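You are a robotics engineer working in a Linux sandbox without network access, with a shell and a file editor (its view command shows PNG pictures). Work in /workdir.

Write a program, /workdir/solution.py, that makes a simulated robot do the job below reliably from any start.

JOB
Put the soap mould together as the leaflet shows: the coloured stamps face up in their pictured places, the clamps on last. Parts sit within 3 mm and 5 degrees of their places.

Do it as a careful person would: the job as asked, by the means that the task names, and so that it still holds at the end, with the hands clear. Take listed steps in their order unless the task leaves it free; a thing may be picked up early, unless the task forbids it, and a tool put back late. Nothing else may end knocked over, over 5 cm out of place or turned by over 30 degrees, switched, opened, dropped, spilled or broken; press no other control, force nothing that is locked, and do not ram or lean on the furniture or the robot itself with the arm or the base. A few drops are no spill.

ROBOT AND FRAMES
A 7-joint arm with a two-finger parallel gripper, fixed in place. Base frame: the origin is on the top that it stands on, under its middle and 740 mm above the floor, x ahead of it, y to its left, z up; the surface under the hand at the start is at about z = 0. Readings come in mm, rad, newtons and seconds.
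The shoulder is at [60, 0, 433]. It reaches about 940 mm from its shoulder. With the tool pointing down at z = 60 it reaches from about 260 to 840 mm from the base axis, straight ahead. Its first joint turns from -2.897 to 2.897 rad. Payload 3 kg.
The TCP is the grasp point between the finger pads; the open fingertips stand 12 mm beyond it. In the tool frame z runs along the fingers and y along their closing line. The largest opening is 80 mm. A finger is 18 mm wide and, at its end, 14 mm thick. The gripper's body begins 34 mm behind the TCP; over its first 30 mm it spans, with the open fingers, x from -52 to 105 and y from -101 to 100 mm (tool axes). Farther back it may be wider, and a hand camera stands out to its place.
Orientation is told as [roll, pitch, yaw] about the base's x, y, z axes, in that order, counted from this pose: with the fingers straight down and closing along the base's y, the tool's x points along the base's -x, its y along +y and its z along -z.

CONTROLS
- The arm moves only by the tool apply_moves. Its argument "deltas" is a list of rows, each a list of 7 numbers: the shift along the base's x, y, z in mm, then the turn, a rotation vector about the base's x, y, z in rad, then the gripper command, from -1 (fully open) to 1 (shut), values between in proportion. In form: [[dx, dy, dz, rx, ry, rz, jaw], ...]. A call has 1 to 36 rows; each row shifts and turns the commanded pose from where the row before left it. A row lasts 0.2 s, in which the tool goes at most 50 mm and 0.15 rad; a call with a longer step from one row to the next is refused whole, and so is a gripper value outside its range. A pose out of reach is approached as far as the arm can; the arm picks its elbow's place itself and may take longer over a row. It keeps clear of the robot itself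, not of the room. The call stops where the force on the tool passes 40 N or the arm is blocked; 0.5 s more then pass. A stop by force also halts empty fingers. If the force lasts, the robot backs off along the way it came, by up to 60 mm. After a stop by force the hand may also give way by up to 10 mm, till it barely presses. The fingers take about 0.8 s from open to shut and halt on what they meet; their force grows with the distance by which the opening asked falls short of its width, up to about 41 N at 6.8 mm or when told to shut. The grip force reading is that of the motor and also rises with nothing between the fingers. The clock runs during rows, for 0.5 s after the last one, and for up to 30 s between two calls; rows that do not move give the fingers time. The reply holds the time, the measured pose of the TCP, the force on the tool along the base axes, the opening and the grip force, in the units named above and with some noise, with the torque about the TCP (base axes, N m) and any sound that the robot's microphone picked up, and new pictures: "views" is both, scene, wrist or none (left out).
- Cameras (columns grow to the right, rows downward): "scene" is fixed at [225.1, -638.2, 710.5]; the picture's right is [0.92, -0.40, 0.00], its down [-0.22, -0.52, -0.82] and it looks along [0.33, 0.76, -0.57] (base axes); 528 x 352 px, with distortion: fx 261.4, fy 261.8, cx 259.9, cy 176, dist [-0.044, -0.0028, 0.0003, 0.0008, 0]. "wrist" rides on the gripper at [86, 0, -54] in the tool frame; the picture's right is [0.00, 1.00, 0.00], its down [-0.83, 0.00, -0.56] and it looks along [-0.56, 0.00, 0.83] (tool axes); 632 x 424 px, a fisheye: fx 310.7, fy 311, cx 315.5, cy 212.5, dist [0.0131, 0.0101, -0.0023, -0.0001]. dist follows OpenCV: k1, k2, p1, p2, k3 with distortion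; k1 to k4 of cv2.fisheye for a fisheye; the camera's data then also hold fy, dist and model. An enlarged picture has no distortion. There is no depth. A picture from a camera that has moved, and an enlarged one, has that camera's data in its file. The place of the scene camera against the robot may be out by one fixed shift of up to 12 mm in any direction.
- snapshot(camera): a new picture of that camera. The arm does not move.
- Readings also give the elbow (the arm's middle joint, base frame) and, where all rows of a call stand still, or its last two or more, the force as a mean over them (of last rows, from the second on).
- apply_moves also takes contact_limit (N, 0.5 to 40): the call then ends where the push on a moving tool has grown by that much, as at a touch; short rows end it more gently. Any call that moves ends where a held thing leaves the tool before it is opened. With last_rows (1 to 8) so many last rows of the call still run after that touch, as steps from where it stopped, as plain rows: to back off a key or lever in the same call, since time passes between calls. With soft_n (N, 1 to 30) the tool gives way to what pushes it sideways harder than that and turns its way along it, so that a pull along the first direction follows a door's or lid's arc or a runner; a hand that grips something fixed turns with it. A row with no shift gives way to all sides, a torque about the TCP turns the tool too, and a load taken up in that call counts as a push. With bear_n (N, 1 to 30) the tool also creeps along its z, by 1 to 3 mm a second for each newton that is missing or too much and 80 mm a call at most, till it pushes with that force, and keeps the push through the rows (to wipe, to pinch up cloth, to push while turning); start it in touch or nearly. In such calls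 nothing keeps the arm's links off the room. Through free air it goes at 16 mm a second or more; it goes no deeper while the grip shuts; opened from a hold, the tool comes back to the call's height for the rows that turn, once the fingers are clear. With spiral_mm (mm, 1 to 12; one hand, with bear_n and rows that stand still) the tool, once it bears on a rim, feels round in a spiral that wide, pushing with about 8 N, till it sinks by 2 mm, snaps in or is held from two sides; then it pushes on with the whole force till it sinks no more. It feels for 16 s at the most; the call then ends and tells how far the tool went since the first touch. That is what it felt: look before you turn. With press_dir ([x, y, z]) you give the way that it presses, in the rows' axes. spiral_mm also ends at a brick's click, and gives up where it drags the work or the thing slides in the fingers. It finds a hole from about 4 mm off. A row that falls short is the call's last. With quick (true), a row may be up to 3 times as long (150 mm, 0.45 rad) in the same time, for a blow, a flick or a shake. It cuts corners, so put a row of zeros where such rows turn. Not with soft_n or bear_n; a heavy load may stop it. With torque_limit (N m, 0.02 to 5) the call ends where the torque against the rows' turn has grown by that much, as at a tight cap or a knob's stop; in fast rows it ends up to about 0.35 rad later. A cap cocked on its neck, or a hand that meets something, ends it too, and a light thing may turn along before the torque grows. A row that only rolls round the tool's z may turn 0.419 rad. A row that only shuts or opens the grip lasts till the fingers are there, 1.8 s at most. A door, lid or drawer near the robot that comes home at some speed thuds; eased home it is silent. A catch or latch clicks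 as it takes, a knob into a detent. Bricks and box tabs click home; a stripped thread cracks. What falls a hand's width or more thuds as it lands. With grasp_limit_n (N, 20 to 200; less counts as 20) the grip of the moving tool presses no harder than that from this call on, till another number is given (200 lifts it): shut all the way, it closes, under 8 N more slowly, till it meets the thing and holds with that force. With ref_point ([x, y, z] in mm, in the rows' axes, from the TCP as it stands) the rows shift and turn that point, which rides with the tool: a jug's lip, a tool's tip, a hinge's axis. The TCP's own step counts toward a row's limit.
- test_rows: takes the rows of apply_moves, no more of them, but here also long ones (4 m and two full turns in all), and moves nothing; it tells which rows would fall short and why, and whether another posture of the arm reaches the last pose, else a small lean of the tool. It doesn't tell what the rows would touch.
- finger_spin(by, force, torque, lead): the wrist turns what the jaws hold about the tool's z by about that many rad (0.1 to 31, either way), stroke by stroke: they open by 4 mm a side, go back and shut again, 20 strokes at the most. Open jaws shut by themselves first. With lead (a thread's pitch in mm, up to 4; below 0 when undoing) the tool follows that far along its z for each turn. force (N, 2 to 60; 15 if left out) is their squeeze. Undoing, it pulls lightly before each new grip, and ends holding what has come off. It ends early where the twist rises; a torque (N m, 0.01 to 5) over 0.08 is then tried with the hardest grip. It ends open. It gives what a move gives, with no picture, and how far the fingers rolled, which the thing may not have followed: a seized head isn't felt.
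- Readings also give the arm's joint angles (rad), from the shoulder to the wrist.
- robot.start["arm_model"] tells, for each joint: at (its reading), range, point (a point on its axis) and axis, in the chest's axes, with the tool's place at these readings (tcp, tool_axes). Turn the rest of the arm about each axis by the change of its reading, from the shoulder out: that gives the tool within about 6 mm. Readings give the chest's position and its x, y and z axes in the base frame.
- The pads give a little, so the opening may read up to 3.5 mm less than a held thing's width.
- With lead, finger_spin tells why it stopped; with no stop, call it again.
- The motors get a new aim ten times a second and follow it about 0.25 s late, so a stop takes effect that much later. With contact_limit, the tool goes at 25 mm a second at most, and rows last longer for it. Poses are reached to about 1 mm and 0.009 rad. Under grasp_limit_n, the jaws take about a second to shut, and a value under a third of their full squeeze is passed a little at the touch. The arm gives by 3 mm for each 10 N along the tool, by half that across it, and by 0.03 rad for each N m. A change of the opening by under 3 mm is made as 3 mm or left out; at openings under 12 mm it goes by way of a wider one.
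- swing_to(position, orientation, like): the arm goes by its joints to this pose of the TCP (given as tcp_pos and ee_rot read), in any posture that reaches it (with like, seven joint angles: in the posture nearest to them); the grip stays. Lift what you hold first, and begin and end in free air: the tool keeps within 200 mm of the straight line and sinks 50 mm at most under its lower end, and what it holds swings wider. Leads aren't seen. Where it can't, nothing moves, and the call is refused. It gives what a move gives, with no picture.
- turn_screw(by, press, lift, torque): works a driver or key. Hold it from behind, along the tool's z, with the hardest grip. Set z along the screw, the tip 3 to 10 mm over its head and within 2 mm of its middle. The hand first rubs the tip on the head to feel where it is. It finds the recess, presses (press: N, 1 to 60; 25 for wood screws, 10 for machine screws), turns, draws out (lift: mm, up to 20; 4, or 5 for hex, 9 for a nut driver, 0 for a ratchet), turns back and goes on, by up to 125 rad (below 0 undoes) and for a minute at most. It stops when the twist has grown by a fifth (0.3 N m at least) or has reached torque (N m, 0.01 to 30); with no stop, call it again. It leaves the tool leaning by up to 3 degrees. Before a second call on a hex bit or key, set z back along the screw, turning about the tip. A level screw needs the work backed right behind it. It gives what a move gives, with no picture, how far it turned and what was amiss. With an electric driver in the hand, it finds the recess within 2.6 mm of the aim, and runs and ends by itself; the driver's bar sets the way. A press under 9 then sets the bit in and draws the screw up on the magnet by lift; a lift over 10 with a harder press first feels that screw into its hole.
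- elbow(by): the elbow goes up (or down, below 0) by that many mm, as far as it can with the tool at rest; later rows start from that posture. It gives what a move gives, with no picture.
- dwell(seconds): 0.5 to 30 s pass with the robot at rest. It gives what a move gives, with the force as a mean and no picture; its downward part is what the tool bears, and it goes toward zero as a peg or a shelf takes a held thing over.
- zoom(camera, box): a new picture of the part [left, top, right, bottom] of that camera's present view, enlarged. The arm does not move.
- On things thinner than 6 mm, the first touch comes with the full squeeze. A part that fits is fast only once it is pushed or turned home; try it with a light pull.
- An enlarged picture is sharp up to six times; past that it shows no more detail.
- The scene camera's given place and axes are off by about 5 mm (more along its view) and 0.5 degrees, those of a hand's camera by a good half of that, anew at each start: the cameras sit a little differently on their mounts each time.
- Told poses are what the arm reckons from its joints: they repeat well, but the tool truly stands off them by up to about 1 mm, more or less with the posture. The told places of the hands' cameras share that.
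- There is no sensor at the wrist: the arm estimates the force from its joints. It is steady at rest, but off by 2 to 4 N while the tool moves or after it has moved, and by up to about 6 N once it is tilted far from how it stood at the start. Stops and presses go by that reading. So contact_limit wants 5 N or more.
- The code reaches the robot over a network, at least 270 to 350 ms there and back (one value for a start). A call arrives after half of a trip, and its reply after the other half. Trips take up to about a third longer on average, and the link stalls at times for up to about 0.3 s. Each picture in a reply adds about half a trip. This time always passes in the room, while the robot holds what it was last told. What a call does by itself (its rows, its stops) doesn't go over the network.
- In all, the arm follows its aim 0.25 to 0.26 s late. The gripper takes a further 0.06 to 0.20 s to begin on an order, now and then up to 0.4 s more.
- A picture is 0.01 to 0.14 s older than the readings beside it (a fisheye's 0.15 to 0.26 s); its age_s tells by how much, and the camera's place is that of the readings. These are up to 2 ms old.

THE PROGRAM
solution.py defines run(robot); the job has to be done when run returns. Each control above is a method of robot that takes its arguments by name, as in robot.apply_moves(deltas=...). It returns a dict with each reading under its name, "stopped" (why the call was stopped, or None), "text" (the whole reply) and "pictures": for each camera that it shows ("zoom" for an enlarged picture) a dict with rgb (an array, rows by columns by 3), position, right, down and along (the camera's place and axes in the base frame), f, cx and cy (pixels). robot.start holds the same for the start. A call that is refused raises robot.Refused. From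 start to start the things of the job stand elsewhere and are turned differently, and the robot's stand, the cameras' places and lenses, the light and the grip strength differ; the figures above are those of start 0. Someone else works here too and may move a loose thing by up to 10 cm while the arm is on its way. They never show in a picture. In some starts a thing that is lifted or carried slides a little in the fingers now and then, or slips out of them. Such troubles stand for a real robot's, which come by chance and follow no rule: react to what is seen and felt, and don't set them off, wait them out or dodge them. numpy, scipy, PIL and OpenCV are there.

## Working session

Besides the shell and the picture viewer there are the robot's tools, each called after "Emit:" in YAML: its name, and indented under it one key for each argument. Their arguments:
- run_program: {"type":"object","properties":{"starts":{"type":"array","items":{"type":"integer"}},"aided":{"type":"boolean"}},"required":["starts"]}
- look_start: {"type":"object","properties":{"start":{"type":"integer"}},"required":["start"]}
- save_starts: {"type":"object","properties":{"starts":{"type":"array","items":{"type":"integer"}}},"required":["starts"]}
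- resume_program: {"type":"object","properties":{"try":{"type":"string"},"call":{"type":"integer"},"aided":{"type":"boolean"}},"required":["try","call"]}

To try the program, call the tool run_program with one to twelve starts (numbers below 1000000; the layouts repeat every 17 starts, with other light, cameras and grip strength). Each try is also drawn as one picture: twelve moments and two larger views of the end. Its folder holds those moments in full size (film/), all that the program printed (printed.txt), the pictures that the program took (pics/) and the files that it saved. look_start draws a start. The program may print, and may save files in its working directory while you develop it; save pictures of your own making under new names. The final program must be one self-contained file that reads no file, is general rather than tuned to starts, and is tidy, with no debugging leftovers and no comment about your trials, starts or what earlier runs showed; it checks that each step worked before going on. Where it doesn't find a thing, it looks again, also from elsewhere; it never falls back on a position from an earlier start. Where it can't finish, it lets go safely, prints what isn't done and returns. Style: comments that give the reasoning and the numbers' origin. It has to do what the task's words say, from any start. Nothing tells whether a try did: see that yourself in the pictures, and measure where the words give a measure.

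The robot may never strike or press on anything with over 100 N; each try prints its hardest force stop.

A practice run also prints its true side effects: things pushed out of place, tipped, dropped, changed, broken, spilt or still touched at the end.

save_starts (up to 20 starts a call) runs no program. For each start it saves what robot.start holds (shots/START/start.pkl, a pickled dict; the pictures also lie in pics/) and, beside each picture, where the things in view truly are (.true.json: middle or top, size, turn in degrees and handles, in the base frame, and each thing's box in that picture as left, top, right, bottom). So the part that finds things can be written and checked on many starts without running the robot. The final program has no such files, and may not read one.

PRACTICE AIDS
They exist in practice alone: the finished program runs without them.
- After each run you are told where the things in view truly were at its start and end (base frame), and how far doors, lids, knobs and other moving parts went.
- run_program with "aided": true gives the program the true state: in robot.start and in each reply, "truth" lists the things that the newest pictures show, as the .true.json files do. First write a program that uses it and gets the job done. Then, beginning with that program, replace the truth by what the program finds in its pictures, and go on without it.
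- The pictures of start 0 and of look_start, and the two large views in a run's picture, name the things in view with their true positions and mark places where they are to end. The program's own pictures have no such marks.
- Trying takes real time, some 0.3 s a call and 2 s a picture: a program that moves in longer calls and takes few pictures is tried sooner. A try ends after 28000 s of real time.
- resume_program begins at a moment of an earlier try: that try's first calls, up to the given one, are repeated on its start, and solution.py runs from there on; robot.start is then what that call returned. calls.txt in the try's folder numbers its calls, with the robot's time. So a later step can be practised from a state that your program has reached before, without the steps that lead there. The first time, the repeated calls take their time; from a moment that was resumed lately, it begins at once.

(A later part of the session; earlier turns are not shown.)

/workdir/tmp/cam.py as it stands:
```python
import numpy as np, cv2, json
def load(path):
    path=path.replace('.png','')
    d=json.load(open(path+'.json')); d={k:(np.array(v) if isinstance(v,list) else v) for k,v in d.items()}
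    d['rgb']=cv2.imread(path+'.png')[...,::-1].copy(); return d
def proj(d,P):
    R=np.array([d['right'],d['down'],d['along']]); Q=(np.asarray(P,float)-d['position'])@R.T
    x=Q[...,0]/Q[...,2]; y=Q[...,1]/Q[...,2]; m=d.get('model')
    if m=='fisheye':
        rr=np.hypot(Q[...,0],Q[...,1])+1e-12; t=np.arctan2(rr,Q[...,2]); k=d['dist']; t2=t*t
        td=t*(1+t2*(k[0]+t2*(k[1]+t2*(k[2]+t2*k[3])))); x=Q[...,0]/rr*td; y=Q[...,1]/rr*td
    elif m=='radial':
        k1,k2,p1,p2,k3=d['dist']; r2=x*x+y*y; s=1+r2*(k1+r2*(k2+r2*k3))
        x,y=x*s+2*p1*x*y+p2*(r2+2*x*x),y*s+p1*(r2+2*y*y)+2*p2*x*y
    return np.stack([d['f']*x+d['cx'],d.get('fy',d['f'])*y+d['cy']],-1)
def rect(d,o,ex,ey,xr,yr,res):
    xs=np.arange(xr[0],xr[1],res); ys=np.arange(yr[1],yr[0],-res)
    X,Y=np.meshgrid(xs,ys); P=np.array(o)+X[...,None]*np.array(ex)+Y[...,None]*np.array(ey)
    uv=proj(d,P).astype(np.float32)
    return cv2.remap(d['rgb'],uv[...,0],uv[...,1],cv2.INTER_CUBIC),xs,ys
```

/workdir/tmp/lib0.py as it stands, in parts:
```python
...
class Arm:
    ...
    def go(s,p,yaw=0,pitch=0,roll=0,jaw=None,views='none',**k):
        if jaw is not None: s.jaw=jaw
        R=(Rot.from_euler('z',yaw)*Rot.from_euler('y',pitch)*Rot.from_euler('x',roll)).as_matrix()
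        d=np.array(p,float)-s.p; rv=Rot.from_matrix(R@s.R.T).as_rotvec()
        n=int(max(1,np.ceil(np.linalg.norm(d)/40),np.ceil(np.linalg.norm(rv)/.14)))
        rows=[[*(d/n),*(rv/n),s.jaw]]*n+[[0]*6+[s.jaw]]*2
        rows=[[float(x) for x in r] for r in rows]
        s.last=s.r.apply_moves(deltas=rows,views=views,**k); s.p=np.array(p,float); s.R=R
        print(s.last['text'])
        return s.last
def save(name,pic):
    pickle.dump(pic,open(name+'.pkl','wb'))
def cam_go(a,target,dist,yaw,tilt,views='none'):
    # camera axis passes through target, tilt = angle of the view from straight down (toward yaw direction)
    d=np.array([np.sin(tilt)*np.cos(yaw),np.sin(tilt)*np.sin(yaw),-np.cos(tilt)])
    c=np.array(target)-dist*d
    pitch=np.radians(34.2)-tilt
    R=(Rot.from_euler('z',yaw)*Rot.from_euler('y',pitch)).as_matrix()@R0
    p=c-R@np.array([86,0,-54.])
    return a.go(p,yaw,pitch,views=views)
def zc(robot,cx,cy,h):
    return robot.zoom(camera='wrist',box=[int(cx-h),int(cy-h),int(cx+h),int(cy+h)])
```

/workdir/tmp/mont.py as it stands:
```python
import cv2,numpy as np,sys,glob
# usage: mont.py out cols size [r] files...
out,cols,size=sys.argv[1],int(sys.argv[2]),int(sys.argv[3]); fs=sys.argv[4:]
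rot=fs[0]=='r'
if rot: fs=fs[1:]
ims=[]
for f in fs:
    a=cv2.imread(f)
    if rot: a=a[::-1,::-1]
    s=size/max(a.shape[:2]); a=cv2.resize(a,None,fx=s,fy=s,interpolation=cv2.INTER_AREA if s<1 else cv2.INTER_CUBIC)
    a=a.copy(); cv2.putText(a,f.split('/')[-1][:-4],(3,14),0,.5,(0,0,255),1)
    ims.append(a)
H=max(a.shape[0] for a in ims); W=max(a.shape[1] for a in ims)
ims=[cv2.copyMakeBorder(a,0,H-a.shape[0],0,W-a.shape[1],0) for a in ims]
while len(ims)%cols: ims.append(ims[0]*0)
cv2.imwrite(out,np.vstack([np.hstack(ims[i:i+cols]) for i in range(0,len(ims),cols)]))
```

View /workdir/tmp/a.png

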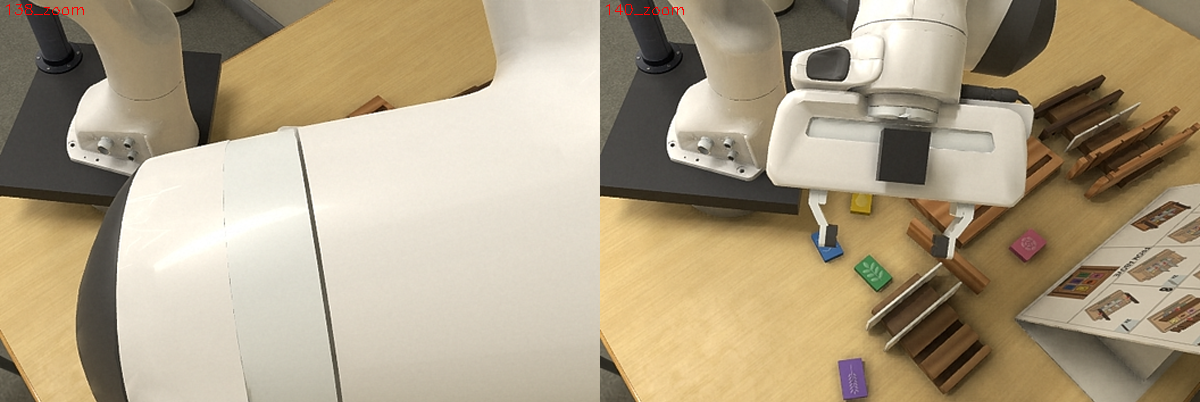

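```bash
cd /workdir; cat tmp/lib0.py | sed "s/print(s.last\['text'\])/pass/" > solution.py; cat >> solution.py <<'E'
def run(robot):
    a=Arm(robot); D=np.radians
    a.go([450,0,450],0)
    tgt=np.array([330,-370,520.])
    for i,(yaw,pitch,roll,jaw) in enumerate(((-21,0,-28,-1),(-111,-28,0,-1),(-111,-28,0,0.))):
        r=a.go(tgt,D(yaw),D(pitch),D(roll),jaw=jaw); r=a.go(tgt,D(yaw),D(pitch),D(roll),views='scene')
        print(r['tcp_pos'],r['ee_rot'],r['stopped'],r['width'])
        save(f'h{i}',r)
        robot.zoom(camera='scene',box=[140,20,400,200])
        robot.zoom(camera='scene',box=[205,125,325,205])
E
```

```text
(no output)
```

Emit:
run_program:
  starts: [0]
  aided: true

```text
start 0: the program ran to its end; ended at 20 s after 13 calls; force stops 0; side effects: none; picture: runs/007_start0/film.png
truly, at the start (base frame, mm): pink soap stamp middle [484.0, 113.0, 6.0], turned 141.0 degrees; orange soap stamp middle [264.0, 9.0, 6.0], turned 97.0 degrees; yellow soap stamp middle [331.0, -27.0, 6.0], turned -4.0 degrees; green soap stamp middle [196.0, -200.0, 6.0], turned -67.0 degrees; purple soap stamp middle [671.0, -72.0, 6.0], turned 134.0 degrees; blue soap stamp middle [378.0, -266.0, 6.0], turned -57.0 degrees; dark mould clamp middle [183.0, 459.0, 14.0], turned 78.0 degrees; dark mould clamp middle [526.0, 484.0, 14.0], turned 86.0 degrees; long divider middle [372.0, 534.0, 29.0], turned -82.0 degrees; mould side middle [419.0, 540.0, 33.0], turned -82.0 degrees; mould side middle [467.0, 547.0, 33.0], turned 98.0 degrees; short divider middle [395.0, -93.0, 29.0], turned -101.0 degrees; short divider middle [436.0, -100.0, 29.0], turned -101.0 degrees; mould end middle [478.0, -108.0, 29.0], turned -101.0 degrees;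 mould end middle [519.0, -116.0, 29.0], turned -101.0 degrees; soap mould base middle [285.0, 200.0, 12.0], turned -90.0 degrees
truly, at the end (base frame, mm): pink soap stamp middle [484.0, 113.0, 6.0], turned 141.0 degrees; orange soap stamp middle [264.0, 9.0, 6.0], turned 97.0 degrees; yellow soap stamp middle [331.0, -27.0, 6.0], turned -4.0 degrees; green soap stamp middle [196.0, -200.0, 6.0], turned -67.0 degrees; purple soap stamp middle [671.0, -72.0, 6.0], turned 134.0 degrees; blue soap stamp middle [378.0, -266.0, 6.0], turned -57.0 degrees; dark mould clamp middle [183.0, 459.0, 14.0], turned 78.0 degrees; dark mould clamp middle [526.0, 484.0, 14.0], turned 86.0 degrees; long divider middle [372.0, 534.0, 29.0], turned -82.0 degrees; mould side middle [419.0, 540.0, 33.0], turned -82.0 degrees; mould side middle [467.0, 547.0, 33.0], turned 98.0 degrees; short divider middle [395.0, -93.0, 29.0], turned -101.0 degrees; short divider middle [436.0, -100.0, 29.0], turned -101.0 degrees; mould end middle [478.0, -108.0, 29.0], turned -101.0 degrees; mould end middle [519.0, -116.0, 29.0], turned -101.0 degrees
[329.1, -369.4, 520.4] [-0.491, -0.002, -0.367] None 79.9
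[330.1, -369.9, 519.5] [-0.003, -0.488, -1.934] None 79.9
[330.1, -369.9, 519.5] [-0.003, -0.488, -1.934] None 40.1
```

```bash
cd /workdir
ls runs/007_start0/pics; python3 - <<'E'
import sys,glob,pickle; sys.path.insert(0,'tmp')
from cam import *
from scipy.spatial.transform import Rotation as Rot
zs=sorted(glob.glob('runs/007_start0/pics/*zoom.png'))
out=[]
for i,(zi,ax,xr,yr,res) in enumerate(((0,0,(-130,130),(-30,230),.4),(2,1,(-130,130),(-30,230),.4),(5,1,(-65,65),(-30,100),.2))):
    r=pickle.load(open(f'runs/007_start0/h{zi//2}.pkl','rb')); d=load(zs[zi])
    R=Rot.from_euler('xyz',r['ee_rot']).as_matrix()@np.diag([-1.,1,-1])
    im,xs,ys=rect(d,r['tcp_pos'],R[:,ax],-R[:,2],xr,yr,res); im=im.copy()
    for v in range(-140,240,20):
        x=int((v-xr[0])/res); y=int((yr[1]-v)/res)
        cv2.line(im,(x,0),(x,700),(0,255,255) if v else (255,0,0),1); cv2.line(im,(0,y),(700,y),(0,255,255) if v else (255,0,0),1)
        cv2.putText(im,str(v),(x+2,12),0,.35,(255,0,0)); cv2.putText(im,str(v),(2,y-2),0,.35,(255,0,0))
    out.append(im[:650,:650])
cv2.imwrite('tmp/a.png',np.hstack(out)[...,::-1])
E
```

```text
000_scene.json
000_scene.png
000_wrist.json
000_wrist.png
004_scene.json
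004_scene.png
005_zoom.json
005_zoom.png
006_zoom.json
006_zoom.png
008_scene.json
008_scene.png
009_zoom.json
009_zoom.png
010_zoom.json
010_zoom.png
012_scene.json
012_scene.png
013_zoom.json
013_zoom.png
014_zoom.json
014_zoom.png
```

View /workdir/tmp/a.png

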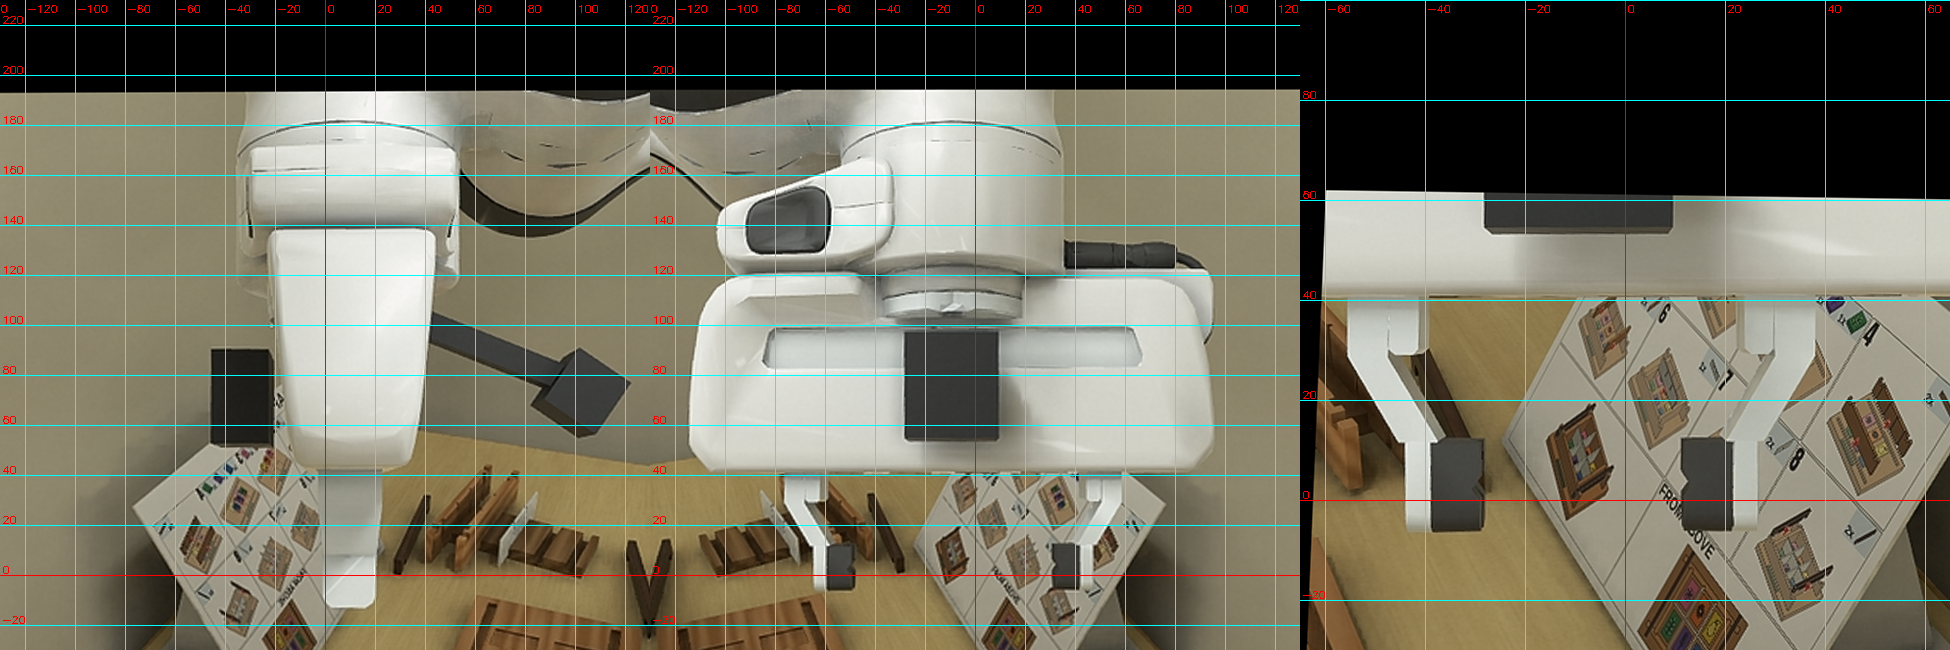

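```bash
cd /workdir
cat tmp/lib0.py | sed "s/print(s.last\['text'\])/print(s.last['stopped'],s.last['tcp_pos'],s.last['ee_rot'])/" > solution.py; cat >> solution.py <<'E'
import time
def run(robot):
    a=Arm(robot); D=np.radians; t=time.time()
    B=[449,46,24]
    for yaw,tilt,dist in((-45,15,300),(-45,40,280),(-95,20,280),(10,30,260),(60,25,280),(110,20,280)):
        cam_go(a,B,dist,D(yaw),D(tilt),'wrist'); zc(robot,316,190,140)
        print(time.time()-t)
    cam_go(a,B,280,D(30),D(25))
    for tg in ([449,46,24],):
        cam_go(a,tg,170,D(-45),D(25),'wrist'); zc(robot,316,190,100)
    a.go([480,150,300],0)
    u=np.array([np.cos(D(36)),np.sin(D(36)),0])
    for c,s,dist,tilt in(([648,232,20],-80,150,55),([648,232,20],80,150,55),([705,155,45],0,200,50),([762,78,50],-85,200,40),([762,78,50],0,200,40)):
        cam_go(a,np.array(c)+s*u,dist,D(-54),D(tilt),'wrist'); zc(robot,316,212,80)
    cam_go(a,np.array([747,97,60])-80*u,150,D(36),D(20),'wrist'); zc(robot,316,212,90)
    a.go([480,0,300],0)
    cam_go(a,[398,-154,40],150,D(-100),D(30),'wrist'); zc(robot,316,212,90)
    cam_go(a,[329,-237,30],170,D(-45),D(50),'wrist'); zc(robot,316,212,90)
    print(time.time()-t)
E
```

```text
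(no output)
```

Emit:
run_program:
  starts: [2]
  aided: true

```text
start 2: the program ran to its end; ended at 59 s after 33 calls; force stops 0; side effects: none; picture: runs/008_start2/film.png
truly, at the start (base frame, mm): pink soap stamp middle [544.0, -109.0, 6.0], turned 136.0 degrees; orange soap stamp middle [213.0, 45.0, 6.0], turned -164.0 degrees; yellow soap stamp middle [251.0, -49.0, 6.0], turned -2.0 degrees; green soap stamp middle [280.0, -192.0, 6.0], turned 48.0 degrees; purple soap stamp middle [259.0, -367.0, 6.0], turned -166.0 degrees; blue soap stamp middle [197.0, -147.0, 6.0], turned -147.0 degrees; dark mould clamp middle [648.0, 232.0, 20.0], turned -144.0 degrees; dark mould clamp middle [676.0, 193.0, 20.0], turned -144.0 degrees; long divider middle [705.0, 155.0, 29.0], turned -144.0 degrees; mould side middle [733.0, 116.0, 33.0], turned -144.0 degrees; mould side middle [762.0, 78.0, 33.0], turned 36.0 degrees; short divider middle [329.0, -237.0, 29.0], turned -135.0 degrees; short divider middle [359.0, -267.0, 29.0], turned -135.0 degrees; mould end middle [398.0, -154.0, 23.0], turned -41.0 degrees; mould end middle [472.0, -436.0, 23.0], turned -31.0 degrees; soap mould base middle [449.0, 46.0, 12.0], turned -135.0 degrees
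truly, at the end (base frame, mm): pink soap stamp middle [544.0, -109.0, 6.0], turned 136.0 degrees; yellow soap stamp middle [251.0, -49.0, 6.0], turned -2.0 degrees; green soap stamp middle [280.0, -192.0, 6.0], turned 48.0 degrees; purple soap stamp middle [259.0, -367.0, 6.0], turned -166.0 degrees; blue soap stamp middle [197.0, -147.0, 6.0], turned -147.0 degrees; dark mould clamp middle [648.0, 232.0, 20.0], turned -144.0 degrees; dark mould clamp middle [676.0, 193.0, 20.0], turned -144.0 degrees; long divider middle [705.0, 155.0, 29.0], turned -144.0 degrees; mould side middle [733.0, 116.0, 33.0], turned -144.0 degrees; mould side middle [762.0, 78.0, 33.0], turned 36.0 degrees; short divider middle [329.0, -237.0, 29.0], turned -135.0 degrees; short divider middle [359.0, -267.0, 29.0], turned -135.0 degrees; mould end middle [398.0, -154.0, 23.0], turned -41.0 degrees; mould end middle [472.0, -436.0, 23.0], turned -31.0 degrees; slotted rest middle [373.0, -281.0, 10.0], turned -135.0 degrees; soap mould base middle [449.0, 46.0, 12.0], turned -135.0 degrees
None [439.5, 55.6, 234.7] [0.002, 0.332, -0.789]
3.417757034301758
None [386.4, 109.2, 193.8] [0.002, -0.103, -0.789]
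6.777361869812012
None [451.5, 71.5, 214.2] [-0.002, 0.248, -1.654]
10.161233901977539
None [402.9, 38.3, 188.4] [-0.002, 0.07, 0.173]
14.875113010406494
None [429.1, 9.7, 210.2] [0.002, 0.159, 1.049]
18.419413328170776
None [459.5, 22.8, 213.1] [0.0, 0.246, 1.92]
22.126696825027466
None [414.8, 25.6, 210.7] [-0.003, 0.161, 0.523]
None [454.1, 43.6, 110.4] [0.0, 0.154, -0.786]
None [482.0, 151.1, 299.5] [-0.004, -0.005, -0.004]
None [571.5, 204.5, 85.6] [0.002, -0.363, -0.944]
None [700.9, 298.0, 85.4] [0.0, -0.361, -0.943]
None [673.9, 201.3, 144.2] [0.0, -0.277, -0.939]
None [672.9, 58.9, 158.1] [0.003, -0.103, -0.942]
None [742.2, 109.1, 157.7] [0.002, -0.103, -0.941]
None [700.2, 61.9, 125.8] [0.002, 0.249, 0.632]
None [481.8, 1.8, 298.6] [0.0, -0.002, 0.003]
None [399.2, -159.4, 109.4] [0.002, 0.075, -1.742]
None [307.8, -212.1, 110.7] [-0.001, -0.274, -0.784]
60.995309591293335
```

```bash
cd /workdir; P=runs/008_start2/pics; ls $P | grep png | tr '\n' ' '; python3 tmp/mont.py tmp/a.png 4 480 r $(ls $P/*zoom.png | tail -8)
```

```text
000_scene.png 000_wrist.png 001_wrist.png 002_zoom.png 003_wrist.png 005_zoom.png 006_wrist.png 007_zoom.png 008_wrist.png 010_zoom.png 011_wrist.png 012_zoom.png 013_wrist.png 015_zoom.png 017_wrist.png 019_zoom.png 021_wrist.png 023_zoom.png 024_wrist.png 025_zoom.png 026_wrist.png 028_zoom.png 029_wrist.png 030_zoom.png 031_wrist.png 033_zoom.png 034_wrist.png 035_zoom.png 038_wrist.png 039_zoom.png 040_wrist.png 042_zoom.png 
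```

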